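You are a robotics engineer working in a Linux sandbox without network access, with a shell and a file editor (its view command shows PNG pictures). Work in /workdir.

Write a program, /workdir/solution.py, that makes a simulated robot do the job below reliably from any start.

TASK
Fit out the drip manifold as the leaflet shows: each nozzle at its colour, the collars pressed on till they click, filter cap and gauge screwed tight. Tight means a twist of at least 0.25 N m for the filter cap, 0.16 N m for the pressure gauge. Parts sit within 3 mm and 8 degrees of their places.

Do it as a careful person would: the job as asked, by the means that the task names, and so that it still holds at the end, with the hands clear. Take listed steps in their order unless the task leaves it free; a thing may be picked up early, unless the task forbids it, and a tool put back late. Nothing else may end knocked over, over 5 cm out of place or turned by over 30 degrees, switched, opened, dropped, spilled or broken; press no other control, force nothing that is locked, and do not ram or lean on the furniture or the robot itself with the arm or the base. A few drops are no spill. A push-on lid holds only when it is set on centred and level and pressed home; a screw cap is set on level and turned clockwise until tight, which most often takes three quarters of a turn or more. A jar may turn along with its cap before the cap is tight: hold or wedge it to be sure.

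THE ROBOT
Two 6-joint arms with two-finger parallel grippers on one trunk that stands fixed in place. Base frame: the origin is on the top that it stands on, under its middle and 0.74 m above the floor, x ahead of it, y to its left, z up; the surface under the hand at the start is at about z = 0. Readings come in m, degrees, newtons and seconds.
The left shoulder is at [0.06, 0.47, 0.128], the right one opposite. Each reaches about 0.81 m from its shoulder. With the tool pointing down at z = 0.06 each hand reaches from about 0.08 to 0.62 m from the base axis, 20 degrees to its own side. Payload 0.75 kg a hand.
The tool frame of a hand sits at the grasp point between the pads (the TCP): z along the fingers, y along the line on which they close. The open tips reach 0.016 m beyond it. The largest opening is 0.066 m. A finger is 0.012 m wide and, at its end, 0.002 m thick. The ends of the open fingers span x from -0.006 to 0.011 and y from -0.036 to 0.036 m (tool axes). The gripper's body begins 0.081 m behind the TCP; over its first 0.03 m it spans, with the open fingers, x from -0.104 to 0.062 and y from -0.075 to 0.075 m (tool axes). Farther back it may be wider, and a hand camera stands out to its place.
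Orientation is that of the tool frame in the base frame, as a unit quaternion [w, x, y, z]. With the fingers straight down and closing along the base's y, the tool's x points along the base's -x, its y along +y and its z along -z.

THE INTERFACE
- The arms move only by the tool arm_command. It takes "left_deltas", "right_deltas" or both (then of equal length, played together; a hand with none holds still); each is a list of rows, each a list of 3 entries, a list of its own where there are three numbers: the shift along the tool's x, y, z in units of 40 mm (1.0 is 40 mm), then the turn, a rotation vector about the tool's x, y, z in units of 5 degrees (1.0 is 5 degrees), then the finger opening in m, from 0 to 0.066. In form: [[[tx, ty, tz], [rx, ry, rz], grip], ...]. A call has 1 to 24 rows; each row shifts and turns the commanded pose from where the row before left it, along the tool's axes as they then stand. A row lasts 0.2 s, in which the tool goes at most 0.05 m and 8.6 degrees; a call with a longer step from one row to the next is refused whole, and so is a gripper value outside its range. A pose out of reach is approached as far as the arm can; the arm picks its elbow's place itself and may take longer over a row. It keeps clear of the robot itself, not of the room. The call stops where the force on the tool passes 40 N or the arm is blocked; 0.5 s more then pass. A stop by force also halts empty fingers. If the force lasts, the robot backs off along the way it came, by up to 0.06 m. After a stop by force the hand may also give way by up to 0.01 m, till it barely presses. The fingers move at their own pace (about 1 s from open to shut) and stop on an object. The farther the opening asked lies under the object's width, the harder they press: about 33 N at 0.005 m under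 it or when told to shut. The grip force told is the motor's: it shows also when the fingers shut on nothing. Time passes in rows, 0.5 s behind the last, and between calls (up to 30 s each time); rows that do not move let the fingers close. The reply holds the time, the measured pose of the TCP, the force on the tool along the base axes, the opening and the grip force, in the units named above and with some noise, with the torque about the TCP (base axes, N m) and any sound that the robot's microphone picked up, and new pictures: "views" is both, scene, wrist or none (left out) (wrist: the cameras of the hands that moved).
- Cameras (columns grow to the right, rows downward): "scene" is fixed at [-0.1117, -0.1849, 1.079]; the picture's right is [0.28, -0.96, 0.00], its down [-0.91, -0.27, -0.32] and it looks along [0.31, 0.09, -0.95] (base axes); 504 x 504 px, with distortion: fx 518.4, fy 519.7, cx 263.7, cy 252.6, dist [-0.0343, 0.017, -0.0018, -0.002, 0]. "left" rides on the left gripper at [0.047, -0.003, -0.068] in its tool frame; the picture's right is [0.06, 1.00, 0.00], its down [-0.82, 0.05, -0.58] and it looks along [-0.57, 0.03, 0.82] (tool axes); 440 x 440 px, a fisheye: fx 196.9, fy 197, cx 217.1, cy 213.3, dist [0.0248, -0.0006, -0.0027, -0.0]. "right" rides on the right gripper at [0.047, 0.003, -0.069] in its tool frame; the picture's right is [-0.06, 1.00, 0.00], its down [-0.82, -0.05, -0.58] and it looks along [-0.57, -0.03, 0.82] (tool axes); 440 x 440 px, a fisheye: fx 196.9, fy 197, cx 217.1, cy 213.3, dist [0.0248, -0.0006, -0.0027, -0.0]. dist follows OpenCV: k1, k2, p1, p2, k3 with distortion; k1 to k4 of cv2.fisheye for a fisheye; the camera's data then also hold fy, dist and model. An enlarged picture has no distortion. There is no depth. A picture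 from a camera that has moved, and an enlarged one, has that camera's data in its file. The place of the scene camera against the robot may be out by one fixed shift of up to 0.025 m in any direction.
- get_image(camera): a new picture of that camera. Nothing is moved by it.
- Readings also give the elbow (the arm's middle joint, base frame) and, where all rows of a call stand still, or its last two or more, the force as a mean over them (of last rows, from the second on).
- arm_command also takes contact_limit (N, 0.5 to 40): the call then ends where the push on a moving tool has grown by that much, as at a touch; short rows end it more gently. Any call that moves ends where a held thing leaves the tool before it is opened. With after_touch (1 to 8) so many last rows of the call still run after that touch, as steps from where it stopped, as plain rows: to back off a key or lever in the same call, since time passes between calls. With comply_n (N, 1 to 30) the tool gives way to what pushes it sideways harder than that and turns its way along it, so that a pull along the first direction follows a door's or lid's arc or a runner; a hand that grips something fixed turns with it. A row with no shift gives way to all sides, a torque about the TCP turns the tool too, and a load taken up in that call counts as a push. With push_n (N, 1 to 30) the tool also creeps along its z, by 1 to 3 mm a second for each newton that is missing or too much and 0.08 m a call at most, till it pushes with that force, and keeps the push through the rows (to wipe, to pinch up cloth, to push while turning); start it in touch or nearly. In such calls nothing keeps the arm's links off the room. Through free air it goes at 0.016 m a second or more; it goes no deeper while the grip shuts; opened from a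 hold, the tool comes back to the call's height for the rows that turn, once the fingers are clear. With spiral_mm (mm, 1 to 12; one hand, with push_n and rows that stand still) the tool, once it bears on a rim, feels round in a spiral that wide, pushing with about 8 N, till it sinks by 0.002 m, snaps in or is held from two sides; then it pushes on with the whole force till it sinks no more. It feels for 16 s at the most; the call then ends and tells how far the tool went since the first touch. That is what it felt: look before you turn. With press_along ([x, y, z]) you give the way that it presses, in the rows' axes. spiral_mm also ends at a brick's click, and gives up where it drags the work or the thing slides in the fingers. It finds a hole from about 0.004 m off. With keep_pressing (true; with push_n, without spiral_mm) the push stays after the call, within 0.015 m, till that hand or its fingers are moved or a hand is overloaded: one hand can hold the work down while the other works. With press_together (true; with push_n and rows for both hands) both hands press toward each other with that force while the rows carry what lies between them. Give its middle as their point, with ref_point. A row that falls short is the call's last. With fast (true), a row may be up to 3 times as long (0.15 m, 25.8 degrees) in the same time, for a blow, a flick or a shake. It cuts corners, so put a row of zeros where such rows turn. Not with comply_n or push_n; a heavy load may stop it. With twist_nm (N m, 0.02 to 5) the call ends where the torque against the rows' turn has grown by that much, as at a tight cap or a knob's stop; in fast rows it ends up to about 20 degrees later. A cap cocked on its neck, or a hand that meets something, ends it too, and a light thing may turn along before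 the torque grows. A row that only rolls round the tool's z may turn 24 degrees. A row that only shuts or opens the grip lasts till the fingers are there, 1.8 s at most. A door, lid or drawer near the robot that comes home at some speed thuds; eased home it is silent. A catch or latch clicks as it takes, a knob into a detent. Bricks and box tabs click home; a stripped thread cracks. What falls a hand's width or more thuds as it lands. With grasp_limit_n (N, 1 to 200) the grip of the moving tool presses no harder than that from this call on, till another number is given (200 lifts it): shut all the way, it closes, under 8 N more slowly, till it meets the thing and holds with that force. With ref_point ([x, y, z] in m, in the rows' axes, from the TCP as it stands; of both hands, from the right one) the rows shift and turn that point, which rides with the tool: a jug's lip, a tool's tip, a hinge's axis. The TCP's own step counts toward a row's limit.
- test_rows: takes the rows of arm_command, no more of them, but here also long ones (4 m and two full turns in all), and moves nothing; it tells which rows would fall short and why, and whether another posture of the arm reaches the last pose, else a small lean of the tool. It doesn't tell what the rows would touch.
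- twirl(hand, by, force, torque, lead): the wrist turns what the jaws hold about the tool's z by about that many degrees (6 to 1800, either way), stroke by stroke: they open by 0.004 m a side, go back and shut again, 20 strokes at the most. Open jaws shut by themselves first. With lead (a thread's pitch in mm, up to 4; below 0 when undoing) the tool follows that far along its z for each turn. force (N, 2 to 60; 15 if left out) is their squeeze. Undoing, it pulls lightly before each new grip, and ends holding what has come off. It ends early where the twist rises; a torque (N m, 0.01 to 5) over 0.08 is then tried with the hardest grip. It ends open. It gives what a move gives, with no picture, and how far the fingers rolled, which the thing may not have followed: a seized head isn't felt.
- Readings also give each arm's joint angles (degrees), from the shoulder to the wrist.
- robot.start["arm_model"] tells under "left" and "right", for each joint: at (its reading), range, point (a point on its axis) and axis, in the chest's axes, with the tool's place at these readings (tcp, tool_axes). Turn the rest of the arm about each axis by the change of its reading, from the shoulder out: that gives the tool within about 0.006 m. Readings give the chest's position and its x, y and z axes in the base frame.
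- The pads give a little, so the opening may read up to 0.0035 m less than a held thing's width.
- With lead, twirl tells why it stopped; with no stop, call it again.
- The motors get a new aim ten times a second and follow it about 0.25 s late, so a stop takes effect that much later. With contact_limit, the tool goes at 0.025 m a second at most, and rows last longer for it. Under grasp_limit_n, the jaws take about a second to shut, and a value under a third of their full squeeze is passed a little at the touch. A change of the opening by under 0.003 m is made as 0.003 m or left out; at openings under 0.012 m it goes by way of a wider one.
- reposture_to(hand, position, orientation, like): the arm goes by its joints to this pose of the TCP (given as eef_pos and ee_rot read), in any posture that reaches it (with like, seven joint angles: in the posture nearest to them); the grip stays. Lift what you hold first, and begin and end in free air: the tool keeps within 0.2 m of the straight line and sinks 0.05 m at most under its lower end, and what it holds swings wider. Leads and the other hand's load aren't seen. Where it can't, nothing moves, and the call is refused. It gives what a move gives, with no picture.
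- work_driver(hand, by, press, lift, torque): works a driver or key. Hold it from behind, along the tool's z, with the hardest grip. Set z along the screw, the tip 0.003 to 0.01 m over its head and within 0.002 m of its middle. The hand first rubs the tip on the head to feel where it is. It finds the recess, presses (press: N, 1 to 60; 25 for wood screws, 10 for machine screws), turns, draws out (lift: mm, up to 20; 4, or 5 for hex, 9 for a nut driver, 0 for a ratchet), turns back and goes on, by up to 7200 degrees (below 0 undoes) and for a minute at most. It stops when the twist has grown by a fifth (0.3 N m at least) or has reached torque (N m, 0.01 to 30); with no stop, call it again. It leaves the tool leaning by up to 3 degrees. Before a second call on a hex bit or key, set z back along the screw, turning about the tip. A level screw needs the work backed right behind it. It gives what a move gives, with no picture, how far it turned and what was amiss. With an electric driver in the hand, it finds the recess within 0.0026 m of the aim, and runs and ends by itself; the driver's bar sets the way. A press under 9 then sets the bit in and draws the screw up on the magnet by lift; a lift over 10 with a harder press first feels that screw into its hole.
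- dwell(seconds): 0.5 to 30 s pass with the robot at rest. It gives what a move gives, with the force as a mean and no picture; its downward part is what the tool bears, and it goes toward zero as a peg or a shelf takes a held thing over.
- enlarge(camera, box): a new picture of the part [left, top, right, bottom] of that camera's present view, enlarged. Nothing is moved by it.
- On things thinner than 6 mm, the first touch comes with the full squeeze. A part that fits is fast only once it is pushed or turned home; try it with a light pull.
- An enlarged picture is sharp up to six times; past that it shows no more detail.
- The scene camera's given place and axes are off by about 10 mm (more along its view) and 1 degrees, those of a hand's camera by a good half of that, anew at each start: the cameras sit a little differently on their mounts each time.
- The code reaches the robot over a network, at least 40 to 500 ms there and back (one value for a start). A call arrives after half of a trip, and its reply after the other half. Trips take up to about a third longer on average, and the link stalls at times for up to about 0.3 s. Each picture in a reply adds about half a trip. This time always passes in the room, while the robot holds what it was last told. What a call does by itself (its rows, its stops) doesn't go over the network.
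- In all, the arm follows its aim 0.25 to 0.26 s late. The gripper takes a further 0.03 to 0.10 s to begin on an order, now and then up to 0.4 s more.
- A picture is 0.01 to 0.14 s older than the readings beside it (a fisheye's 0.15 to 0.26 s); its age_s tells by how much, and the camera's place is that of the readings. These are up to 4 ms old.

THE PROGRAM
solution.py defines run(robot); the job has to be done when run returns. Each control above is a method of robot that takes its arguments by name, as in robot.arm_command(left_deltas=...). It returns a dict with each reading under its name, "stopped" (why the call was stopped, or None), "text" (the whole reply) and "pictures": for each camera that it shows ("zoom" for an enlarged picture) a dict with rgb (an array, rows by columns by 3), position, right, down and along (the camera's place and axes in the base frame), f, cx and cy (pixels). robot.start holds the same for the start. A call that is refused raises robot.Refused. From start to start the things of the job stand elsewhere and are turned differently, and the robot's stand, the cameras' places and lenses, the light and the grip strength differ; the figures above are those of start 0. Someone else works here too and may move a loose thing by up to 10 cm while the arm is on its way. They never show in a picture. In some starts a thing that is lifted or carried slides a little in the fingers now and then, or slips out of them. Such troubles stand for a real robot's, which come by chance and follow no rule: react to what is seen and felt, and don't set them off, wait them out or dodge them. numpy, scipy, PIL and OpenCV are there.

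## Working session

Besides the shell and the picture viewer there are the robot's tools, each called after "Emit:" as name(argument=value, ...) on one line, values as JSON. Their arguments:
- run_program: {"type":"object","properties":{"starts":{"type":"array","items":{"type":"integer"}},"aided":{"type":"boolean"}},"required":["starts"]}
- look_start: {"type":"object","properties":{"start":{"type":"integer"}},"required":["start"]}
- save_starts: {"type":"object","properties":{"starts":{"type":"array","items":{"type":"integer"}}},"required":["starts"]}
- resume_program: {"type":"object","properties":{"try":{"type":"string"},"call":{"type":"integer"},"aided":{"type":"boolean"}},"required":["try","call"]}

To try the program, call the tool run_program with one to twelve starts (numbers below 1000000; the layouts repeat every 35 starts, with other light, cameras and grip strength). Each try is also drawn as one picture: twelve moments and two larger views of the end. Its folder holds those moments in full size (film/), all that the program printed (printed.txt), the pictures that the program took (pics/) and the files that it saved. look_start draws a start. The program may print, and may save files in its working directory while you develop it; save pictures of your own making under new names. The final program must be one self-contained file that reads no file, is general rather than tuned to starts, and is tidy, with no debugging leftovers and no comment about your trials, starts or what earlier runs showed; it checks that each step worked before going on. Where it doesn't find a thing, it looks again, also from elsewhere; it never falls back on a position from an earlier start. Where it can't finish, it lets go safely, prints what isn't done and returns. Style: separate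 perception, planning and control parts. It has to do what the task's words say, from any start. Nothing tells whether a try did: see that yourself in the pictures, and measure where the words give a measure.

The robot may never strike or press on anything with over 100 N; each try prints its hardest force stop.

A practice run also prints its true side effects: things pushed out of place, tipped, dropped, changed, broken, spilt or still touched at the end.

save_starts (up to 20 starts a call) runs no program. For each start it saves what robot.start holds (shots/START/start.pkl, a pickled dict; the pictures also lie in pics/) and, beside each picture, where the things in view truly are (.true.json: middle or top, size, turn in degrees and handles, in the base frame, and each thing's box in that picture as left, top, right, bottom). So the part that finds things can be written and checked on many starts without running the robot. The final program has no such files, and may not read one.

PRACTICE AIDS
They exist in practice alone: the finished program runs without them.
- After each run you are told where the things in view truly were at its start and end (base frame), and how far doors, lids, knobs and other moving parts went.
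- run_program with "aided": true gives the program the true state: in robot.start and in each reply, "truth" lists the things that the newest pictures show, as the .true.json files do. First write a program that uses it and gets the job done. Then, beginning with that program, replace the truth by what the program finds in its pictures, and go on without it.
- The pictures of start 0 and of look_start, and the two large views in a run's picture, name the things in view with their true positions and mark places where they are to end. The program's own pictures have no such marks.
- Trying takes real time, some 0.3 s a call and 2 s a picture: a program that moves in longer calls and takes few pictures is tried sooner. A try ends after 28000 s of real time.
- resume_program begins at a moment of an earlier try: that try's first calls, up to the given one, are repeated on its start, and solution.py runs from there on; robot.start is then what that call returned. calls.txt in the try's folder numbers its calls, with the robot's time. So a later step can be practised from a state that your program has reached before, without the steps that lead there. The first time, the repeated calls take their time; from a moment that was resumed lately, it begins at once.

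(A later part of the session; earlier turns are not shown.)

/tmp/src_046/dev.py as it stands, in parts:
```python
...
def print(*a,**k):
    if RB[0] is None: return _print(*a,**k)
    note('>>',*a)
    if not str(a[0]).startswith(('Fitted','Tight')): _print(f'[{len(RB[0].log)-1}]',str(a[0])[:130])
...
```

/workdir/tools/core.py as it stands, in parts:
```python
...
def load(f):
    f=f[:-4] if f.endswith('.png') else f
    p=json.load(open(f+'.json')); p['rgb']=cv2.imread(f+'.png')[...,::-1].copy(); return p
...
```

View /workdir/v/a.png

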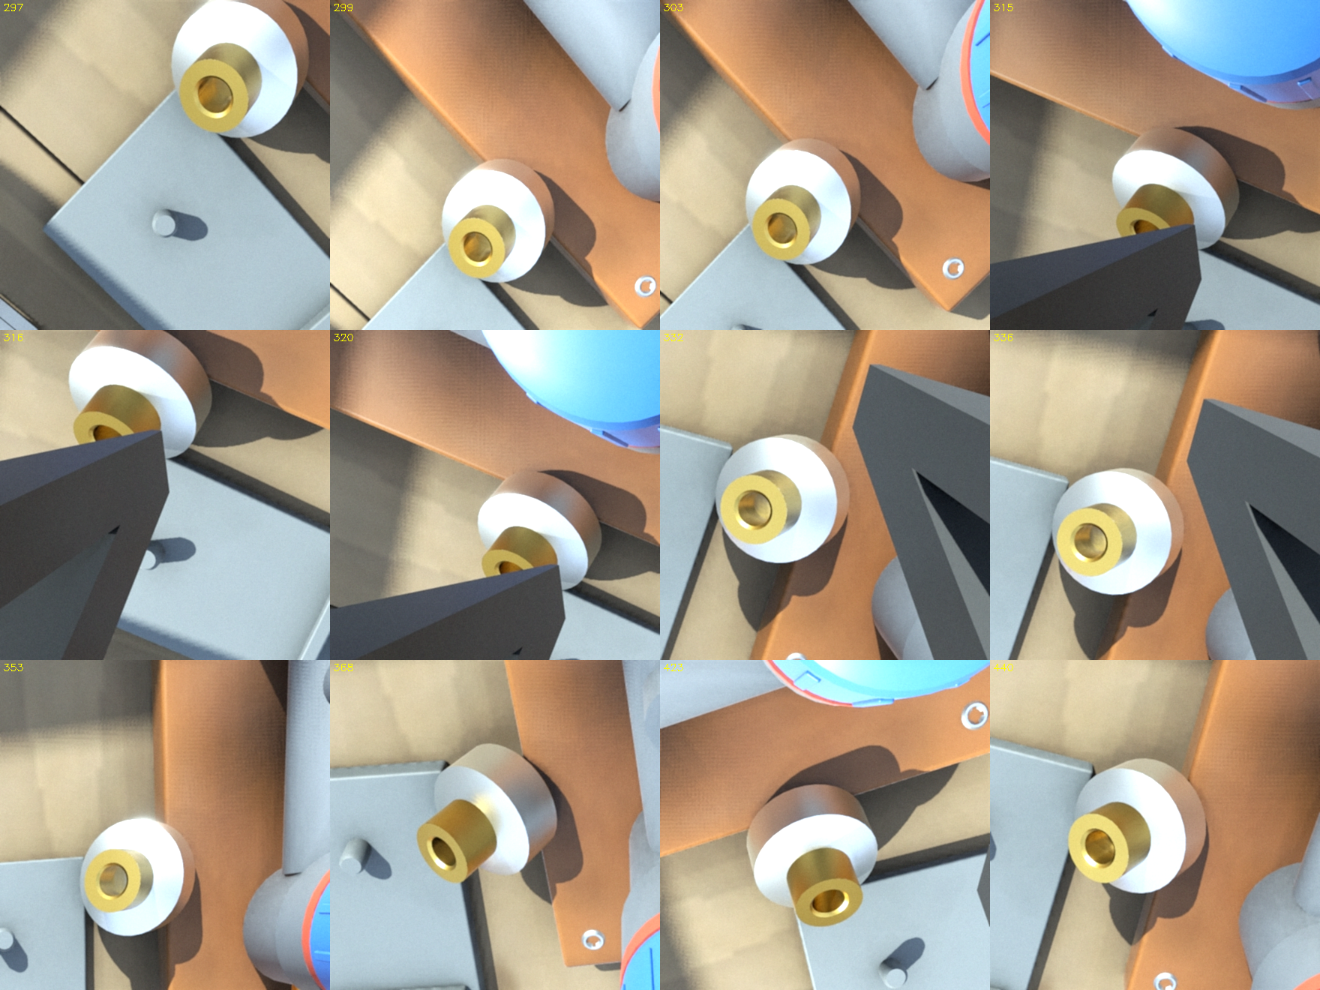

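```bash
cd /workdir/runs; ls -d */ | wc -l; for f in */trace.txt; do grep -H -B6 "!! .*left the tool" $f | grep "==\|left the tool" | cut -c1-150; done 2>/dev/null | head -50; echo; grep -l "has left the fingers\|left the tool" */printed.txt
```

```text
87
023_start7/trace.txt-[562] == lock collar at outlet 5 right [ 401.57 -278.54    8.74] 0.42 lean 0.00
023_start7/trace.txt:[574] !! thud stopped in row 7 (right hand): the held thing left the tool; the commanded pose is now the measured one
027_start11/trace.txt-[122] == sealing ring left [355.01 320.82  17.76] 0.25 lean 0.00
027_start11/trace.txt:[132] !! None stopped in row 13 (left hand): the held thing left the tool; the commanded pose is now the measured one
032_start17/trace.txt-[209] == None left [387.66 249.17  16.12] 62.38 lean 60.00
032_start17/trace.txt:[220] !! thud stopped in row 9 (left hand): the held thing left the tool; the commanded pose is now the measured one
038_start40/trace.txt-[404] == lock collar at outlet 2 right [ 393.32 -164.28    8.14] 0.29 lean 0.00
038_start40/trace.txt:[414] !! None stopped in row 4 (right hand): the held thing left the tool; the commanded pose is now the measured one
043_start28/trace.txt-[447] == lock collar at outlet 2 right [421.09 -73.45   7.59] 0.32 lean 0.00
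043_start28/trace.txt:[457] !! thud stopped in row 7 (right hand): the held thing left the tool; the commanded pose is now the measured one
046_start112/trace.txt-[274] == pressure gauge left [418.44 165.59  25.1 ] 0.20 lean 0.00
046_start112/trace.txt:[284] !! None stopped in row 6 (left hand): the held thing left the tool; the commanded pose is now the measured one

022_start2/printed.txt
023_start7/printed.txt
027_start11/printed.txt
032_start17/printed.txt
032_start5/printed.txt
038_start40/printed.txt
040_start20/printed.txt
043_start28/printed.txt
046_start112/printed.txt
```

```bash
cd /workdir; cat src/dev.py src/x_t.py; cat src/g_servo.py
```

```text
# ---------------- development only ----------------
import pickle, time, traceback
np.set_printoptions(precision=2,suppress=True,linewidth=250)
TRACE=[]; RB=[None]
def note(*a):
    rb=RB[0]; f=lambda x: f'{x:.2f}' if isinstance(x,(float,np.floating)) else str([round(float(y),2) for y in x]) if isinstance(x,list) and x and isinstance(x[0],float) else str(x)
    line=(f'[{len(rb.log)-1}] ' if rb else '')+' '.join(f(x) for x in a); TRACE.append(line)
    if rb is None: _print(line)
_print=print
def print(*a,**k):
    if RB[0] is None: return _print(*a,**k)
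    note('>>',*a)
    if not str(a[0]).startswith(('Fitted','Tight')): _print(f'[{len(RB[0].log)-1}]',str(a[0])[:130])
def snapshot(cell):
    P=lambda p:p and (p.p,p.R); T=lambda L:[(KINDS.index(t.kind),P(t.pose),t.colour) for t in L]
    return dict(bench=P(cell.bench),leaflet=P(cell.leaflet),block=P(cell.block),loose=T(cell.loose),fitted=T(cell.fitted),active=cell.active and cell.active.side,
                arms={a.side:(a.offsets,P(a.mount),P(a.told_mount),a.linkage.shoulder) for a in cell.arms},aims={a.side:(a.aim,a.opening) for a in cell.arms})
def survey_note(cell,steps):
    note('survey',len(cell.loose),'missing',[(k.name,c) for k,c in cell.missing([s for s in sum(steps,[]) if s.thing is None])],''.join(s.colour[0] for s in steps[4]),'block',cell.block is not None,'leaflet',cell.leaflet is not None)
    note('known',' | '.join(f'{t.kind.name[-6:]} {(t.middle[:2]/MM).round()} t{t.tilt/DEG:.0f} m{t.merit:.2f} x{t.misses}' for t in cell.loose))
class Log:
    def __init__(s,robot): s.r=robot; s.log=[]; s.start=robot.start; s.Refused=robot.Refused; s.extra={'states':{}}; s.add('start',{},robot.start)
    def add(s,n,k,r):
        d={a:b for a,b in r.items() if a!='pictures'}
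        d['pictures']={c:{a:b for a,b in p.items() if a!='rgb'} for c,p in (r.get('pictures') or {}).items()}
        s.log.append((n,k,d))
    def __getattr__(s,n):
        def f(**k):
            r=getattr(s.r,n)(**k); s.add(n,k,r); return r
        return f
CELL=[None]; _init=Cell.__init__; _one=Fitter.handle_one; _run=run
def _cell_init(s,robot): _init(s,robot); CELL[0]=s
def _handle(s,seats):
    if RB[0]: RB[0].extra['states'][len(RB[0].log)-1]=snapshot(s.cell)
    return _one(s,seats)
Cell.__init__=_cell_init; Fitter.handle_one=_handle
def logged(robot,body):
    rb=RB[0]=Log(robot); t=time.process_time()
    try: body(rb)
    except Exception: note(traceback.format_exc()); _print(traceback.format_exc()[-500:])
    finally:
        if CELL[0] is not None and CELL[0].bench is not None: rb.extra.update(snapshot(CELL[0]))
        note('cpu',time.process_time()-t)
        pickle.dump(rb.log,open('log.pkl','wb')); pickle.dump(rb.extra,open('extra.pkl','wb')); open('trace.txt','w').write('\n'.join(TRACE)+'\n')
def run(robot): logged(robot,_run)
def restore(rb,run,call):
    """cell and steps as they were at the start of a handle_one of an earlier run"""
    d='/workdir/runs/'+run; L=pickle.load(open(d+'/log.pkl','rb')); E=pickle.load(open(d+'/extra.pkl','rb')); X=E['states'][call]; Q=lambda p:p and Pose(*p)
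    pics={h:dict(L[0][2]['pictures'][h],rgb=np.zeros((440,440,3),np.uint8)) for h in('left','right')}
    rb.start={**L[0][2],**rb.start,'pictures':pics}; rb.log=[]; rb.add('start',{},rb.start); rb.extra['colours']=E['colours']
    c=Cell(rb); c.bench,c.leaflet,c.block=Q(X['bench']),Q(X['leaflet']),Q(X['block'])
    c.link.call('dwell',seconds=0.5)
    c.loose,c.fitted=([Thing(KINDS[k],Q(p),col) for k,p,col in X[n]] for n in('loose','fitted'))
    for a in c.arms:
        o,m,t,a.linkage.shoulder=X['arms'][a.side]; a.offsets,a.mount,a.told_mount=o,Q(m),Q(t); a.aim,a.opening=X['aims'][a.side]
        if a.side==X['active']: c.active=a
    steps=leaflet_steps(E['colours'])
    for s in sum(steps,[]): s.thing=next((t for t in c.fitted if t.kind is s.kind and abs(c.bench.inv(t.pose.p)[1]-s.y*MM)<.01),None)
    return c,steps
def body(rb):
    c,steps=restore(rb,'043_start29',54); F=Fitter(c,steps)
    F.handle_one(F.next_seats())
def run(robot): logged(robot,body)


# ----------------------------------------------------------------------------
# Control: driving the arms
# ----------------------------------------------------------------------------

SEATED = 3.5 * MM               # a part that is held up no higher than this over its place has arrived


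class Setback(Exception):
    """A step did not go as planned; the job goes on with a fresh look."""


TROUBLE = (Setback, ValueError, ArithmeticError, cv2.error)         # the last three come from fits that break down


class Link:
    """The connection to the robot; it keeps the newest readings and counts the clicks that were heard."""

    def __init__(self, robot):
        self.robot = robot
        self.readings = robot.start
        self.clicks = 0

    def call(self, name, **arguments):
        try:
            reply = getattr(self.robot, name)(**arguments)
        except self.robot.Refused as refusal:
            raise Setback(f"the robot refused a call ({refusal})") from refusal
        if "left_eef_pos" in reply:
            self.readings = reply
        self.clicks += any(sound in str(reply.get("heard")) for sound in ("snap", "click"))
        if "out of reach" in reply["text"]: note("!! short", [v for k, v in reply.items() if "out of reach" in k][0][:90])  #DEV
        if reply.get("heard") or reply.get("stopped"): note("!!", reply.get("heard"), str(reply.get("stopped"))[:110])  #DEV
        return reply


class Arm:
    """One arm, driven in true joint angles, with the sag and the friction of its joints made up for."""

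    SAG = np.array([0, -0.13, -0.09, -0.35, -0.3, 0]) * DEG              # per N m of weight
    FRICTION = np.array([0.1, 0.2, 0.03, 0.04, 0.05, 0.2]) * DEG
    FRICTION_PER_LOAD = np.array([0, 0.055, 0.05, 0.1, 0.1, 0]) * DEG
    YIELD = 0.7                                         # the share of a press that arrives at the fingers
    NUDGE = np.array([0, 0, 0, 0, 0, 1.5]) * DEG        # a small correction is taken up only along with a larger step

    def __init__(self, link, side):
        self.link, self.side = link, side
        self.nominal = Linkage(side, link.robot.start)
        self.linkage = Linkage(side, link.robot.start)          # with its foot where it truly is
        self.offsets = np.zeros(6)                  # true joint angles less the read ones
        self.lens = View(link.robot.start["pictures"][side])
        self.told_mount = self.read_tool().inv @ self.lens.pose
        self.mount = self.told_mount                # the camera in the tool's frame
        self.opening = OPEN
        self.aim = None
        self.guess_aim(sagged=True)

    def reading(self, name):
        return np.array(self.link.readings[f"{self.side}_{name}"], float)

    def read_tool(self):
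        w, x, y, z = self.reading("ee_rot")
        return Pose(self.reading("eef_pos"), Rotation.from_quat([x, y, z, w]).as_matrix())

    def rough_joints(self):
        return np.delete(self.reading("joint angles"), 2) * DEG

    def read_joints(self, q=None, tool=None):
        """The read joint angles, made finer with the read pose of the tool."""
        if q is None:
            q, tool = self.rough_joints(), self.read_tool()
        weights = np.repeat([1 / (0.06 * MM), 1 / (0.04 * DEG)], 3)
        slope = np.vstack([self.linkage.jacobian(q) * weights[:, None], np.eye(6) / (0.06 * DEG)])
        miss = np.r_[self.nominal.forward(q).step_to(tool) * weights, np.zeros(6)]
        return q + np.linalg.lstsq(slope, miss, rcond=None)[0]

    @property
    def joints(self):
        return self.read_joints() + self.offsets

    @property
    def tool(self):
        return self.linkage.forward(self.joints)

    @property
    def gap(self):
        return float(self.reading("finger_gap"))

    def look(self, box=None):
        """A picture from this hand's camera, enlarged to a box if one is given, placed as truly as is known."""
        if box is None:
            view = View(self.link.call("get_image", camera=self.side)["pictures"][self.side])
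        else:
            box = np.clip(np.round(box), 0, len(self.lens.rgb)).astype(int).tolist()
            view = View(self.link.call("enlarge", camera=self.side, box=box)["pictures"]["zoom"])
        view.told, view.joints, view.gap = view.pose, self.rough_joints(), self.gap
        return self.place(view)

    def look_at(self, points, radius):
        """An enlarged picture of all that lies within a radius of some points."""
        lens = self.lens.placed(self.tool @ self.mount)
        points = np.atleast_2d(points)
        pixels, sizes = lens.project(points), np.array([[radius * lens.scale_at(point)] for point in points])
        low, high = (pixels - sizes).min(0), (pixels + sizes).max(0)
        middle, half = np.clip((low + high) / 2, 45, len(lens.rgb) - 45), np.clip(np.max(high - low) / 2, 36, 130)
        return self.look(np.r_[middle - half, middle + half])

    def place(self, view):
        view.joints = self.read_joints(view.joints, view.told @ self.told_mount.inv)
        view.tool = self.linkage.forward(view.joints + self.offsets)
        view.pose = view.tool @ self.mount
        hide_fingers(view, self.mount)
        return view

    def guess_aim(self, sagged):
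        """Takes up the commanded pose afresh after the robot has changed it by itself."""
        q = self.read_joints()
        self.aim = q + self.SAG * self.linkage.weight(q) * (1.0 if sagged else 0.6)

    def _aim_for(self, q, way, load=0.0):
        weight = self.linkage.weight(q) + load
        friction = self.FRICTION + self.FRICTION_PER_LOAD * np.abs(weight)
        return q - self.offsets + self.SAG * weight + way * friction

    def _send(self, aims, **options):
        """Plays commanded joint angles, one set a row, and returns the last reply."""
        poses, fine = [self.linkage.forward(self.aim)], []
        for aim in aims:
            before = fine[-1] if fine else self.aim
            step = poses[-1].step_to(self.linkage.forward(aim))
            parts = int(np.ceil(max(np.linalg.norm(step[:3]) / 0.046, np.linalg.norm(step[3:]) / (8 * DEG), 1)))
            for part in range(1, parts + 1):
                fine.append(before + (aim - before) * part / parts)
                poses.append(self.linkage.forward(fine[-1]))
        steps = [a.inv @ b for a, b in zip(poses, poses[1:])]
        rows = [[(s.p / 0.04).tolist(), (turn_vector(s.R) / (5 * DEG)).tolist(), self.opening] for s in steps]
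        for first in range(0, len(rows), 24):
            reply = self.link.call("arm_command", **{f"{self.side}_deltas": rows[first:first + 24]}, **options)
            self.aim = fine[min(first + 24, len(fine)) - 1]
            if reply["stopped"]:
                self.guess_aim(sagged=False)
                break
            if "out of reach" in reply["text"]:
                self.guess_aim(sagged=True)
        return reply

    def drive(self, path, learn=True, **options):
        """Follows true joint angles, one set a row, and comes to rest. Returns why it was stopped, if it was."""
        start = self.joints
        way, turned_at, aims = np.zeros(6), start.copy(), []
        for before, q in zip([start] + list(path), path):
            if not aims:
                moves = np.abs(np.array(path) - start).max(0) > 0.025 * DEG
                way = np.sign(path[min(3, len(path) - 1)] - start) * moves
            reverses = (q - before) * way < -0.01 * DEG
            way, turned_at = np.where(reverses, -way, way), np.where(reverses, before, turned_at)
            aims.append(self._aim_for(q, way))
        last = aims[-1]
        aims[-1] = last - self.NUDGE * (way[5] or 1)
        aims += [last] * 3 + [self._aim_for(path[-1], 0.2 * way)]
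        stopped = self._send(aims, **options)["stopped"]
        if learn and not stopped:
            self._learn(path[-1], way)
        return stopped

    def _learn(self, target, way):
        """What a moved joint has missed is taken as an error in the idea of its command."""
        moved = (way != 0) & (np.arange(6) < 5)
        self.aim = self.aim + 0.7 * moved * np.clip(self.joints - target, -1.5 * DEG, 1.5 * DEG)

    def line_to(self, target, pace=0.03):
        """Joint angles along the straight way to a tool pose, eased at both ends; pace is metres a row."""
        here = self.tool
        step = here.step_to(target)
        rows = int(np.ceil(1.5 * max(np.linalg.norm(step[:3]), 0.25 * np.linalg.norm(step[3:])) / pace)) + 1
        shares = 0.5 - 0.5 * np.cos(np.pi * np.arange(1, rows + 1) / rows)
        path = [self.linkage.inverse(here.nudged(share * step)) for share in shares]
        if any(q is None for q in path):
            raise Setback("a straight move is out of reach")
        return list(np.unwrap([self.joints] + path, axis=0)[1:])

    def miss(self, target, point=PAD):
        """How far a point that rides with the tool is from where the target pose would have it."""
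        return target(point) - self.tool(point)

    def trimmed(self, q, target, point):
        """Joint angles in which the wrist, having the least friction, takes up the point's sideways miss."""
        tool, centres, axes = self.linkage.frames(q)
        slope = np.cross(axes[3:5], tool(point) - centres[3:5]).T[:2]
        bend = np.linalg.solve(slope.T @ slope + 0.02 ** 2 * np.eye(2), slope.T @ (target(point) - tool(point))[:2])
        return q + np.r_[0, 0, 0, bend * (np.abs(bend) > 0.04 * DEG), 0]

    def go(self, target, pace=0.015):
        """Goes straight to a tool pose through free air."""
        stopped = self.drive(self.line_to(target, pace))
        if stopped:
            raise Setback(stopped)

    def centre(self, target, point=PAD, tolerance=0.5 * MM):
        """Brings a point that rides with the tool straight over or under its place in the target pose."""
        for _ in range(6):
            miss = np.linalg.norm(self.miss(target, point)[:2])
            if miss < tolerance:
                break
            if miss > 3 * MM or angle_between(self.tool.axis, target.axis) > 1.2 * DEG:
                self.go(target)
            else:
                self.drive([self.trimmed(self.joints, target, point)])

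    def advance(self, shift, target=None, point=PAD, **options):
        """A short, slow step; with a target, the point is kept over its place in that pose."""
        start, end = self.joints, self.line_to(self.tool.shifted(shift))[-1]
        if target is not None:
            end = self.trimmed(end, target, point)
        rows = int(np.linalg.norm(shift) / (3 * MM)) + 2
        return self.drive(list(np.linspace(start, end, rows + 1)[1:]), **options)

    def settle(self, target, tolerance):
        """Takes the fingertips the last few millimetres to a pose at which they may touch something."""
        for _ in range(3):
            if np.linalg.norm(self.miss(target)) > tolerance:
                self.advance(self.miss(target), target, learn=False)

    def sink(self, target, gates, point=PAD, feel=True):
        """Lowers a point that rides with the tool to its place in a target pose, centring it over each gate's height.

        Where a held part is stopped on the way, it may feel round for the opening. Returns the height that is left.
        """
        floor = target(point)[2]
        for gate in gates:
            above = target.shifted((gate + 0.006 - floor) * UP)
            self.go(above, 0.008)
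            self.centre(above, point, 0.5 * MM if gate == gates[-1] else 1 * MM)
        height, free, slow = -self.miss(target, point)[2], self.reading("wrist_force")[2], 0
        circles = [1.2 * MM, 2 * MM, 1.6 * MM, 2.6 * MM] * feel
        trace = []  #DEV
        while height > 0.8 * MM and slow < 3:
            step = min(0.004 if floor + height > gates[-1] - 0.006 else 0.007, height + 0.5 * MM)
            stopped = self.advance(-step * UP, target, point, learn=floor + height - step > gates[-1])
            before, height = height, -self.miss(target, point)[2]
            trace.append(f"{height / MM:.1f}({np.hypot(*self.miss(target, point)[:2]) / MM:.1f},{self.reading('wrist_force')[2] - free:.0f})")  #DEV
            if stopped or before - height < 0.3 * step:
                slow += 3 if stopped or self.reading("wrist_force")[2] - free > 5 else 1
            while slow >= 2 and height > SEATED and circles and self.holding:
                self.stir(target, point, circles.pop(0))
                before, height = height, -self.miss(target, point)[2]
                trace.append(f"o{height / MM:.1f}({np.hypot(*self.miss(target, point)[:2]) / MM:.1f},{self.reading('wrist_force')[2] - free:.0f})")  #DEV
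                slow *= before - height < 1.2 * MM
        note("sink", " ".join(trace))  #DEV
        return height

    def probe(self, target, gates, point):
        """Sinks a part whose blunt rim does not slide at places round a target, till it goes all the way in.

        Returns the height that is left, and the shift at which that was reached.
        """
        tried = []
        for shift in [np.zeros(3)] + [2.6 * MM * about("z", angle * DEG)[0] for angle in (0, 120, 240, 60, 180, 300)]:
            tried.append((self.sink(target.shifted(shift), gates[-1:] if tried else gates, point, feel=False), shift))
            if tried[-1][0] < 1 * MM or not self.holding:
                return tried[-1]
        shift = min(tried, key=lambda item: item[0] + 0.3 * np.linalg.norm(item[1]))[1]
        return self.sink(target.shifted(shift), gates[-1:], point, feel=False), shift

    def stir(self, target, point, radius):
        """Moves a point that rides with the tool in a circle round its place, bearing down lightly."""
        low = self.line_to(self.tool.shifted(-2.5 * MM * UP))[-1]
        circle = [target.shifted(radius * about("z", angle)[0]) for angle in np.arange(15) * np.pi / 6]
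        self.drive([self.trimmed(low, place, point) for place in circle + [target]], learn=False)

    def press(self, force, point, give=2 * MM):
        """Presses a point that rides with the tool straight down with about this force, and eases off again."""
        start, end = self.joints, self.line_to(self.tool.shifted(-give * UP))[-1]
        tool, centres, axes = self.linkage.frames(start)
        load = np.cross(axes, tool(point) - centres) @ (force / self.YIELD * UP)
        way = np.sign(end - start) * [0, 1, 1, 0, 1, 0]
        shares = np.r_[np.linspace(0, 1, int(force / 4) + 3), 1, 1]
        reply = self._send([self._aim_for(start + share * (end - start), way, share * load) for share in shares])
        note("press", force, self.reading("wrist_force"), self.tool(point) / MM)  #DEV
        self._send([self._aim_for(self.joints, 0 * way, share * load) for share in (0.5, 0.15, 0.05)
                    if not reply["stopped"] or share < 0.1])

    @property
    def roll_angle(self):
        """The wrist's roll, counted clockwise as seen along the fingers."""
        return self.linkage.sign * self.read_joints()[5]

    def roll(self, angle, pace=23 * DEG, **options):
        """Rolls the hand about its own axis, by at most pace a row. Returns why it was stopped, if it was."""
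        count = int(abs(angle) / pace) + 1
        row = [[0, 0, 0], [0, 0, float(angle / count / (5 * DEG))], self.opening]
        for first in range(0, count, 24):
            rows = {f"{self.side}_deltas": [row] * min(24, count - first)}
            stopped = self.link.call("arm_command", **rows, **options)["stopped"]
            if stopped:
                break
        self.aim = self.aim + np.r_[np.zeros(5), self.linkage.sign * angle]
        if stopped:
            self.guess_aim(sagged=False)
        return stopped

    def set_fingers(self, opening, force=200):
        """Opens or shuts the fingers and waits till they stand."""
        self.opening = float(np.clip(opening, 0, OPEN))
        for _ in range(4):
            before = self.gap
            self._send([self.aim] * 2, grasp_limit_n=force)
            if abs(self.gap - before) < 0.3 * MM or abs(self.gap - self.opening) < 1 * MM:
                break

    @property
    def holding(self):
        return self.opening == 0 and self.gap > 1.2 * MM

    def grips(self, kind):
        """Whether the fingers have shut on something as wide as a part is where it is meant to be held."""
        return self.holding and -0.006 < self.gap - kind.width < 0.004
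```

```bash
cd /workdir/tools; python - <<'E'
import json,glob
for s in range(20):
    seen={}
    for f in glob.glob(f'../shots/{s}/pics/*.true.json'):
        d=json.load(open(f))
        for t in (d if isinstance(d,list) else d.get('things',d)):
            seen[t['name']]=t
    b=[v for k,v in seen.items() if 'board' in k or 'rest' in k or 'stand' in k]
    print(s,[(x['name'],x['centre'],x['size'],x['yaw']) for x in b],[ (k[:6],seen[k]['centre']) for k in('sealing ring','pressure gauge') if k in seen])
print(set(seen))
E
cat ../src/f_plan.py | sed -n 1,120p
```

```text
0 [] [('sealin', [0.363, 0.366, 0.019]), ('pressu', [0.49, 0.323, 0.017])]
1 [] [('sealin', [0.445, 0.341, 0.019]), ('pressu', [0.435, 0.206, 0.018])]
2 [] [('sealin', [0.443, 0.33, 0.019]), ('pressu', [0.446, 0.178, 0.017])]
3 [] [('sealin', [0.369, 0.378, 0.019]), ('pressu', [0.405, 0.154, 0.017])]
4 [] [('sealin', [0.458, 0.335, 0.019]), ('pressu', [0.419, 0.233, 0.025])]
5 [] [('sealin', [0.286, 0.362, 0.019]), ('pressu', [0.422, 0.15, 0.017])]
6 [] [('sealin', [0.36, 0.376, 0.019]), ('pressu', [0.47, 0.263, 0.017])]
7 [] [('sealin', [0.435, 0.238, 0.019]), ('pressu', [0.427, 0.157, 0.025])]
8 [] [('sealin', [0.465, 0.34, 0.019]), ('pressu', [0.435, 0.169, 0.017])]
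9 [] [('sealin', [0.385, 0.368, 0.019]), ('pressu', [0.545, 0.306, 0.017])]
10 [] [('sealin', [0.414, 0.389, 0.019]), ('pressu', [0.563, 0.252, 0.017])]
11 [] [('sealin', [0.36, 0.322, 0.019]), ('pressu', [0.462, 0.198, 0.017])]
12 [] [('sealin', [0.369, 0.403, 0.019]), ('pressu', [0.397, 0.176, 0.017])]
13 [] [('sealin', [0.329, 0.395, 0.019]), ('pressu', [0.422, 0.188, 0.017])]
14 [] [('sealin', [0.365, 0.377, 0.019]), ('pressu', [0.423, 0.178, 0.017])]
15 [] [('sealin', [0.415, 0.332, 0.019]), ('pressu', [0.537, 0.239, 0.017])]
16 [] [('sealin', [0.378, 0.309, 0.019]), ('pressu', [0.394, 0.232, 0.025])]
17 [] [('sealin', [0.385, 0.385, 0.019]), ('pressu', [0.426, 0.143, 0.017])]
18 [] [('sealin', [0.293, 0.384, 0.019]), ('pressu', [0.437, 0.154, 0.017])]
19 [] [('sealin', [0.433, 0.375, 0.019]), ('pressu', [0.484, 0.291, 0.025])]
{'green nozzle', 'lock collar', 'yellow nozzle', 'red nozzle', 'sealing ring', 'filter screen', 'filter cap', 'pressure gauge'}


# ----------------------------------------------------------------------------
# Planning: keeping clear of things
# ----------------------------------------------------------------------------

class Solid:
    """A box about the origin of a pose, grown by a radius in its x and y."""

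    def __init__(self, pose, half, radius=0.0):
        self.pose, self.half, self.radius = pose, np.array(half, float), radius


def box(frame, x, y, z):
    """A box from its spans, in mm, in a frame."""
    spans = np.array([x, y, z], float) * MM
    return Solid(frame @ Pose(spans.mean(1)), np.ptp(spans, axis=1) / 2)


def post(frame, radius, low, high):
    """A cylinder, in mm, about the z of a frame."""
    return Solid(frame @ at(z=(low + high) / 2), [0, 0, (high - low) / 2 * MM], radius * MM)


class Obstacles:
    def __init__(self, solids):
        backs = [solid.pose.inv for solid in solids]
        self.turns, self.shifts = np.array([b.R.T for b in backs]), np.array([b.p for b in backs])[:, None]
        self.halves = np.array([solid.half for solid in solids])[:, None]
        self.radii = np.array([solid.radius for solid in solids])[:, None]

    def _distances(self, points, which):
        over = np.abs(points @ self.turns[which] + self.shifts[which]) - self.halves[which]

        def joined(a, b):
            return np.hypot(np.maximum(a, 0), np.maximum(b, 0)) + np.minimum(np.maximum(a, b), 0)
        return joined(joined(over[..., 0], over[..., 1]) - self.radii[which], over[..., 2])

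    def clearance(self, balls, enough=0.04):
        """The least gap between the solids and some balls, which are rows of x, y, z and radius."""
        middle = balls[:, :3].mean(0)
        size = (np.linalg.norm(balls[:, :3] - middle, axis=1) + balls[:, 3]).max()
        near = np.flatnonzero(self._distances(middle[None], slice(None))[:, 0] < size + enough)
        return min(enough, (self._distances(balls[:, :3], near) - balls[:, 3]).min()) if len(near) else enough


def balls_along(a, b, radius):
    count = int(np.ceil(np.linalg.norm(np.subtract(b, a)) / (0.8 * radius))) + 1
    return np.c_[np.linspace(a, b, count), np.full(count, radius)]


# Behind the fingers: the rail, the wrist, the hand's camera and the housing opposite to it.
HAND_BALLS = np.vstack([balls_along((x, -68, -93), (x, 68, -93), 20) for x in (-13, 13)]
                       + [balls_along((0, 0, -115), (0, 0, -200), 44), balls_along((52, 0, -74), (28, 0, -84), 17)]
                       + [balls_along((x, -9, z), (x, 9, z), 24)
                          for x, z in ((-60, -112), (-86, -102), (-84, -128))]) * MM
NO_LOAD = np.zeros((0, 4))
CRUISE = 0.085                  # no loose part is as tall as this


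class Body:
    """An arm as balls, with its fingers at some opening and with what it carries (balls in the tool's frame)."""

    def __init__(self, linkage, gap, load=NO_LOAD):
        self.linkage = linkage
        skin = np.vstack([finger_points(gap, side) for side in (-1, 1)])
        carriages = [balls_along((-12 * MM, y, -0.067), (12 * MM, y, -0.067), 17 * MM)
                     for y in np.array([-1, 1]) * (gap / 2 + 14 * MM)]
        self.hand = np.vstack([np.c_[skin, np.zeros(len(skin))], HAND_BALLS, load] + carriages)
        self.own_shoulder = Obstacles([post(Pose(linkage.shoulder), 90, -40, 70)])

    def clearance(self, q, obstacles):
        tool, (shoulder, _, elbow, wrist, _, _), _ = self.linkage.frames(q)
        corner = shoulder + about("z", self.linkage.sign * q[0]) @ about("y", q[1]) @ (UPPER_ARM * UP)
        links = np.vstack([balls_along(0.55 * shoulder + 0.45 * corner, corner, 0.055),
                           balls_along(corner, elbow, 0.055), balls_along(elbow, wrist, 0.042)])
        hand = np.c_[tool(self.hand[:, :3]), self.hand[:, 3]]
        return min(obstacles.clearance(hand), obstacles.clearance(links), self.own_shoulder.clearance(hand))


def within_limits(q, spare=2 * DEG):
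    return q is not None and bool(np.all((q > JOINT_LOW + spare) & (q < JOINT_HIGH - spare)))


def joint_line(linkage, a, b, step):
    """Joint angles from just after a to b, so close that no part of the hand goes much more than a step."""
    move = linkage.forward(a).step_to(linkage.forward(b))
    length = max(np.linalg.norm(move[:3]), 0.5 * np.abs(b - a)[:2].max(), 0.2 * np.abs(b - a)[2:5].max(),
                 0.12 * abs(b - a)[5])
    return list(np.linspace(a, b, int(np.ceil(length / step)) + 1)[1:])


def plan_route(body, start, goal, obstacles, margin=0.02):
    """Corner points, in joint angles, of a clear way from start to goal; None where none is found."""
    linkage = body.linkage
    ends = [(linkage.forward(q).p, body.clearance(q, obstacles)) for q in (start, goal)]

    def clear(a, b):
        for q in joint_line(linkage, a, b, 0.015):
            place = linkage.forward(q).p
            needed = min([margin] + [gap - 1.5 * MM + 0.15 * np.linalg.norm(place - end) for end, gap in ends])
            if body.clearance(q, obstacles) < needed:
                return False
        return True

    def moved(q, rise, outward=0.0, aside=0.0):
        tool = linkage.forward(q)
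        away = unit((tool.p - linkage.shoulder) * [1, 1, 0])
        other = linkage.inverse(tool.shifted(rise * UP + outward * away + aside * np.cross(UP, away)))
        return other if within_limits(other) and np.abs(other - q).max() < 1.2 else None

    def plain_corners():
        yield []
        for rise in (0.04, 0.08, 0.13):
            yield [moved((start + goal) / 2, rise)]
            for outward in (0.0, -0.04, 0.05):
                first, last = moved(start, rise, outward), moved(goal, rise, outward)
                yield from ([first], [last], [first, last])

    for corners in plain_corners():
```

```bash
cd /workdir; sed -n 120,203p src/f_plan.py; cat tools/sub.py; cat mk.sh
```

```text
    for corners in plain_corners():
        route = [start] + corners + [goal]
        if all(q is not None for q in corners) and all(clear(a, b) for a, b in zip(route, route[1:])):
            return route

    # Ways are grown by chance from both ends till two of them meet.
    chance, trees = np.random.default_rng(0), ([[start]], [[goal]])
    for count in range(500):
        ways, others = trees[count % 2], trees[1 - count % 2]
        way = ways[chance.integers(len(ways))]
        shift = chance.uniform([-0.02, -0.12, -0.12], 0.12) * chance.uniform(0.2, 1)
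        q = moved(way[-1] + chance.choice([0, 0.15, 0.4]) * (others[0][0] - way[-1]), *shift)
        if q is not None and clear(way[-1], q):
            ways.append(way + [q])
            other = min(others, key=lambda other: np.abs(other[-1] - q).sum())
            if clear(q, other[-1]):
                return (ways[-1] + other[::-1])[::1 if count % 2 == 0 else -1]
    return None


def plan_high_route(body, start, goal, obstacles, margin):
    """A clear way that rises above any loose part, seen or not, before it goes across."""
    linkage, stops = body.linkage, [start]
    if level_distance(linkage.forward(start).p, linkage.forward(goal).p) > 0.04:
        for q in (start, goal):
            tool = linkage.forward(q)
            rise = CRUISE - (tool(body.hand[:, :3])[:, 2] - body.hand[:, 3]).min()
            lifted = linkage.inverse(tool.shifted(rise * UP))
            if (rise > 0.005 and within_limits(lifted) and np.abs(lifted - q).max() < 1
                    and body.clearance(lifted, obstacles) > 0.008):
                stops.append(lifted)
    legs = [plan_route(body, a, b, obstacles, margin) for a, b in zip(stops, stops[1:] + [goal])]
    if any(leg is None for leg in legs):
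        return plan_route(body, start, goal, obstacles, margin / 2) or plan_route(body, start, goal, obstacles, 0.004)
    return [start] + [q for leg in legs for q in leg[1:]]


def timed(linkage, route, pace):
    """One set of joint angles for each row along a route, easing in and out; pace is metres a row."""
    dense = np.array([route[0]] + [q for a, b in zip(route, route[1:]) for q in joint_line(linkage, a, b, pace / 8)])
    rows = int(np.ceil(len(dense) / 8)) + 2
    speed = np.minimum(1, np.minimum(np.arange(1, rows + 1) / 2.5, np.arange(rows, 0, -1) / 3.5))
    return [dense[i] for i in np.round(np.cumsum(speed) / speed.sum() * (len(dense) - 1)).astype(int)]


TABLE = box(Pose(), (-900, 1500), (-1200, 1200), (-100, 0))


def room_solids(bench):
    """The camera's pole, the arms' feet, and the wall with its rack beside the bench."""
    solids = [post(Pose(), 55, 0, 110), box(Pose(), (-300, 30), (-35, 35), (0, 900))]
    for y in (-470, 470):
        solids += [post(at(60, y), 108, 0, 14), post(at(60, y), 78, 0, 90)]
    if bench is not None:
        solids += [box(bench, (-900, 900), (-700, -540), (0, 900)), box(bench, (-900, -325), (-700, -459), (146, 384))]
    return solids


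def manifold_solids(bench):
    stud, housing = bench @ at(y=STUD_Y), bench @ at(y=HOUSING_Y)
    return ([box(bench, (-54, 54), (-165, 305), (0, 17)), box(bench, (-17, 17), (-146, 315), (16, 52)),
             post(stud, 11.5, 40, 66), post(stud, 5, 60, STUD_TOP), post(housing, 27, 16, SHOULDER),
             post(housing, 21, 70, NECK_TOP)]
            + [post(bench @ at(y=y), radius, 40, top) for y in OUTLET_Y
               for radius, top in ((14.5, 64.7), (11.1, OUTLET_TOP))])


def leaflet_solids(leaflet, bench):
    """The leaflet with its prop; till it has been seen, all the room where it may stand."""
    frame, half = (leaflet, 214) if leaflet is not None else (bench @ at(170, 90), 290)
    return [box(frame @ LEAFLET_LEAN, (-3, 90), (-half, half), (0, 300)), box(frame, (40, 230), (-half, half), (0, 90))]


def thing_solids(things):
    return [post(thing.pose, *bulk) for thing in things for bulk in thing.kind.bulk]


def inside(point, solids):
    return Obstacles(solids).clearance(np.r_[point, 2 * MM][None]) < 0


def in_sight(eye, point, solids):
    """Whether the line from an eye to a point passes all the solids."""
    return Obstacles(solids).clearance(balls_along(0.85 * eye + 0.15 * point, point, 4 * MM)) > 0
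def sub(f,a,b,n=1):
    p='/workdir/src/'+f; s=open(p).read(); assert s.count(a)>=1,(f,a); assert n!=1 or s.count(a)==1,(f,a,s.count(a)); open(p,'w').write(s.replace(a,b))
#!/bin/bash
# usage: mk.sh [extra files] -> solution.py (dev build);  mk.sh final -> clean build
cd /workdir/src; F="a_geom.py b_vision.py c_kin.py d_models.py e_calib.py e_parts.py f_plan.py f_grasp.py g_servo.py h_job.py i_steps.py"
if [ "$1" = final ]; then cat $F | grep -v '#DEV$' > ../solution.py; else cat $F dev.py "$@" > ../solution.py; fi; python -m py_compile ../solution.py
```

```bash
cd /workdir; sed -n 95,329p src/b_vision.py
```

```text
        inside = (u >= border) & (v >= border) & (u < width - border) & (v < height - border)
        if self.model == "fisheye":
            inside &= np.linalg.norm(pixels - self.centre, axis=-1) < 0.5 * width
        return inside & ~self.hidden[np.clip(v, 0, height - 1).astype(int), np.clip(u, 0, width - 1).astype(int)]

    def colours(self, pixels):
        flat = np.asarray(pixels, np.float32).reshape(-1, pixels.shape[-2], 2)
        found = cv2.remap(self.smooth, flat[..., 0], flat[..., 1], cv2.INTER_LINEAR, borderMode=cv2.BORDER_REPLICATE)
        return found.reshape(pixels.shape[:-1] + (3,))

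    def grain(self, blur):
        """Cosine and sine of twice the edges' direction, fading out where there is no edge."""
        if blur not in self._grain:
            level = cv2.GaussianBlur(self.smooth.mean(-1), (0, 0), 3) + 25
            gx = cv2.Sobel(self.smooth, cv2.CV_32F, 1, 0) / 8
            gy = cv2.Sobel(self.smooth, cv2.CV_32F, 0, 1) / 8
            xx, xy, yy = (gx * gx).sum(-1), (gx * gy).sum(-1), (gy * gy).sum(-1)
            norm = xx + yy + (0.045 * level) ** 2
            field = np.dstack([(xx - yy) / norm, 2 * xy / norm]) * ~self.hidden[..., None]
            self._grain[blur] = cv2.GaussianBlur(field.astype(np.float32), (0, 0), blur)
        return self._grain[blur]


class Lathe:
    """A solid of revolution. Its profile, (radius, height) in mm, runs upward on the outside."""

    def __init__(self, profile, rims=None, walls=None, pose=Pose(), around=48):
        self.profile = np.array(profile, float) * MM
        self.pose = pose
        count = len(self.profile)
        rises = np.diff(self.profile[:, 1]) > 0
        self.rims = [i for i in range(count) if self.profile[i, 0] > 0] if rims is None else rims
        self.walls = [i for i in range(count - 1) if rises[i]] if walls is None else walls
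        self.shares = [(np.arange(n) + 0.5) / n for n in
                       (int(np.clip(np.ptp(self.profile[i:i + 2, 1]) / (1.5 * MM), 1, 16)) for i in self.walls)]
        angles = (np.arange(around) + 0.5) * 2 * np.pi / around
        self.circle = np.c_[np.cos(angles), np.sin(angles), 0 * angles]

    def edges(self, eye):
        """Points and tangents of the rims and of the outline seen from eye, and which of them exist."""
        eye = self.pose.inv(eye)
        points = [self.circle * self.profile[i, 0] + UP * self.profile[i, 1] for i in self.rims]
        tangents = [np.cross(UP, self.circle)] * len(self.rims)
        exists = [np.ones(len(self.circle), bool)] * len(self.rims)
        for i, share in zip(self.walls, self.shares):
            (r0, z0), (r1, z1) = self.profile[i:i + 2]
            cosine = (r0 - (r1 - r0) / (z1 - z0) * (z0 - eye[2])) / (np.hypot(eye[0], eye[1]) + 1e-9)
            for side in (-1, 1):
                angle = np.arctan2(eye[1], eye[0]) + side * np.arccos(np.clip(cosine, -1, 1))
                out = np.array([np.cos(angle), np.sin(angle), 0])
                along = out * (r1 - r0) + UP * (z1 - z0)
                points.append(out * r0 + UP * z0 + share[:, None] * along)
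                tangents.append(np.tile(unit(along), (len(share), 1)))
                exists.append(np.full(len(share), abs(cosine) < 1))
        if not points:
            return np.zeros((0, 3)), np.zeros((0, 3)), np.zeros(0, bool)
        return self.pose(np.vstack(points)), np.vstack(tangents) @ self.pose.R.T, np.concatenate(exists)

    def hides(self, eye, points, slack=0.4 * MM):
        """Which points lie behind this solid."""
        start = self.pose.inv(points)
        way = self.pose.inv(eye) - start
        length = np.linalg.norm(way, axis=1, keepdims=True)
        way = way / length
        (r0, z0), (r1, z1) = self.profile[:-1].T, self.profile[1:].T
        r0, r1 = r0 - 0.02 * MM, r1 - 0.02 * MM
        flat = np.abs(z1 - z0) < 1e-9
        pz, wz = start[:, 2:], way[:, 2:] + 1e-12
        a = (way[:, :2] ** 2).sum(1, keepdims=True)
        b = (way[:, :2] * start[:, :2]).sum(1, keepdims=True)
        c = (start[:, :2] ** 2).sum(1, keepdims=True)
        t = (z0 - pz) / wz
        radius = np.sqrt(np.abs(a * t * t + 2 * b * t + c))
        hit = flat & (t > slack) & (t < length) & (radius >= np.minimum(r0, r1)) & (radius <= np.maximum(r0, r1))
        slope = (r1 - r0) / np.where(flat, 1, z1 - z0)
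        base, rate = r0 + slope * (pz - z0), slope * wz
        qa, qb, qc = a - rate ** 2 + 1e-12, b - base * rate, c - base ** 2
        square = qb * qb - qa * qc
        for side in (-1, 1):
            t = (-qb + side * np.sqrt(np.abs(square))) / qa
            z = pz + t * wz
            hit |= (~flat & (square > 0) & (t > slack) & (t < length)
                    & (z >= np.minimum(z0, z1)) & (z <= np.maximum(z0, z1)))
        return hit.any(1)


class Lines:
    """Straight edges, each a pair of points in mm."""

    def __init__(self, pairs, spacing=3.0):
        points, tangents = [], []
        for a, b in np.array(pairs, float):
            count = max(2, int(round(np.linalg.norm(b - a) / spacing)))
            points.append((a + (np.arange(count)[:, None] + 0.5) / count * (b - a)) * MM)
            tangents.append(np.tile(unit(b - a), (count, 1)))
        self.points, self.tangents = np.vstack(points), np.vstack(tangents)

    def edges(self, eye):
        return self.points, self.tangents, np.ones(len(self.points), bool)

    def hides(self, eye, points):
        return np.zeros(len(points), bool)


class Shape:
    """A rigid thing made of Lathe and Lines pieces."""

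    def __init__(self, *pieces):
        self.pieces = pieces

    def edges(self, eye):
        return [np.concatenate(part) for part in zip(*(piece.edges(eye) for piece in self.pieces))]

    def hides(self, eye, points):
        return np.any([piece.hides(eye, points) for piece in self.pieces], 0)


class Outline:
    """The edges of a shape that a view shows, or only its silhouette; pose is the shape's frame in the camera's."""

    def __init__(self, view, shape, pose, blockers=(), silhouette=False):
        eye = pose.inv.p
        points, tangents, keep = shape.edges(eye)
        ahead = pose(points)
        keep = keep & view.shows(view.pixels(ahead)) & (ahead[:, 2] > 0.01)
        keep[keep] = ~shape.hides(eye, points[keep])
        for other, place in blockers:
            keep[keep] = ~other.hides(place.inv.p, place.inv(ahead[keep]))
        if silhouette:
            sight = points[keep] - eye
            beside = 0.25 * MM * unit(np.cross(sight, tangents[keep]))
            keep[keep] = ~(shape.hides(eye, eye + 3 * (sight + beside)) & shape.hides(eye, eye + 3 * (sight - beside)))
        self.keep, self.points = keep, points[keep]
        self.pixels = view.pixels(ahead[keep])
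        along = unit(view.pixels(pose(self.points + 1e-4 * tangents[keep])) - self.pixels)
        self.normals = along[:, ::-1] * [1, -1]
        self.bearings = unit(ahead[keep]) * np.linalg.norm(pose.p)

    def shares(self):
        """How much each point counts for: those that crowd together in the picture, as on a rim seen edge on, share."""
        _, cell, counts = np.unique(self.bearings // (2.5 * MM), axis=0, return_inverse=True, return_counts=True)
        return 1 / counts[cell.ravel()]


def edge_offsets(view, outline, reach):
    """For each outline point: how far along its normal the picture's edge lies, and how clear that edge is."""
    steps = np.arange(-np.ceil(reach) - 2, np.ceil(reach) + 2.1, 0.5)
    line = outline.pixels[:, None] + steps[None, :, None] * outline.normals[:, None]
    side = outline.normals[:, None, ::-1] * [1.2, -1.2]
    left, middle, right = view.colours(line + side), view.colours(line), view.colours(line - side)
    colour = (left + middle + right) / 3
    level = colour.mean(-1)[:, 1:-1] + 25
    across = np.linalg.norm(colour[:, 2:] - colour[:, :-2], axis=-1)
    lengthwise = np.linalg.norm(left - right, axis=-1)[:, 1:-1] / 2.4
    before, here, after = across[:, :-2], across[:, 1:-1], across[:, 2:]
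    strength = (np.maximum(across - 1.5 * lengthwise, 0) / level)[:, 1:-1]
    at = steps[2:-2]
    merit = (np.sqrt(np.minimum(strength, 0.25)) * np.exp(-0.5 * (at / (0.6 * reach)) ** 2)
             * ((here > before) & (here >= after)) * view.shows(line[:, 2:-2], 1))
    best = (np.arange(len(merit)), merit.argmax(1))
    fine = 0.25 * (after[best] - before[best]) / (2 * here[best] - before[best] - after[best] + 1e-6)
    clear = np.clip((strength[best] - 0.008) / 0.035, 0, 1) * (merit[best] > 0)
    return at[best[1]] + np.clip(fine, -0.5, 0.5), clear


def disc(radius):
    return cv2.getStructuringElement(cv2.MORPH_ELLIPSE, (2 * int(round(radius)) + 1,) * 2)


def best_shifts(view, outline, reach, blur=1.5, sigma=None, peaks=1):
    """Some shifts of an outline, in pixels, that lay it on the picture's edges, the best first, each with its score."""
    reach = int(np.ceil(reach))
    field = cv2.copyMakeBorder(view.grain(blur), reach, reach, reach, reach, cv2.BORDER_CONSTANT)
    spots = np.round(outline.pixels).astype(int)
    low, high = spots.min(0), spots.max(0)
    stamp = np.zeros((high[1] - low[1] + 1, high[0] - low[0] + 1, 2), np.float32)
    nx, ny = outline.normals.T
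    np.add.at(stamp, (spots[:, 1] - low[1], spots[:, 0] - low[0]), np.c_[nx * nx - ny * ny, 2 * nx * ny])
    window = field[low[1]:high[1] + 2 * reach + 1, low[0]:high[0] + 2 * reach + 1]
    score = cv2.matchTemplate(window, stamp, cv2.TM_CCORR) / len(spots)
    grid = np.arange(-reach, reach + 1.0)
    favoured = score * np.exp(-0.5 * (grid[:, None] ** 2 + grid ** 2) / (sigma or 2 * reach) ** 2)
    rows, columns = np.nonzero(favoured >= cv2.dilate(favoured, disc(8)))
    order = np.argsort(-favoured[rows, columns], kind="stable")[:peaks]
    return [(grid[[column, row]], float(score[row, column])) for row, column in zip(rows[order], columns[order])]


class Fit:
    """A fitted pose, its covariance (shift, turn), and the share of the outline that found an edge."""

    def __init__(self, pose, covariance, support, count):
        self.pose, self.covariance, self.support, self.count = pose, covariance, support, count


def fit_shape(views, shape, start, information, reaches=(8, 5, 3, 2, 1.5), blockers=(), prior=None, inner=99):
    """Fits a shape's pose to the edges in some views, looking for them within each reach, in pixels, in turn.

    Blockers are (shape, pose) pairs that may hide it. Edges within its silhouette count from the reach inner down.
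    """
    pose, prior = start, prior or start
    for reach in reaches:
        found = []
        for view in views:
            back = view.pose.inv
            outline = Outline(view, shape, back @ pose, [(other, back @ place) for other, place in blockers],
                              reach > inner)
            if len(outline.points) > 5:
                offset, clear = edge_offsets(view, outline, reach)
                found.append((view, back, outline, outline.pixels + offset[:, None] * outline.normals, clear))
        if not found:
            return Fit(pose, np.linalg.inv(information), 0.0, 0)
        for _ in range(3):
            slopes, misses = [], []
            for view, back, outline, target, _ in found:
                points = pose(outline.points)
                pixels = view.pixels(back(points))
                push = np.stack([((view.pixels(back(points + 1e-5 * e)) - pixels) * outline.normals).sum(1) / 1e-5
                                 for e in np.eye(3)], 1)
                slopes.append(np.c_[push, np.cross(points - pose.p, push)])
                misses.append(((target - pixels) * outline.normals).sum(1))
            slope, miss = np.vstack(slopes), np.concatenate(misses)
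            clear = np.concatenate([item[-1] for item in found])
            scale = max(0.3 * reach, 0.45)
            weight = clear / (1 + (miss / scale) ** 2) ** 2 / (scale ** 2 * max(4.0, len(miss) / 40))
            normal = slope.T @ (weight[:, None] * slope) + information
            pose = pose.nudged(np.linalg.solve(normal, slope.T @ (weight * miss) + information @ pose.step_to(prior)))
    agrees = (np.abs(miss) < 0.9) * np.minimum(2 * clear, 1)
    shares = np.concatenate([outline.shares() for _, _, outline, _, _ in found])
    return Fit(pose, np.linalg.inv(normal), float(agrees @ shares / shares.sum()), len(miss))


def spread(shift, tilt):
    """Information matrix of a pose from its standard deviations, one or three for each part."""
    return np.diag(1 / np.r_[np.broadcast_to(shift, 3), np.broadcast_to(tilt, 3)] ** 2)
```

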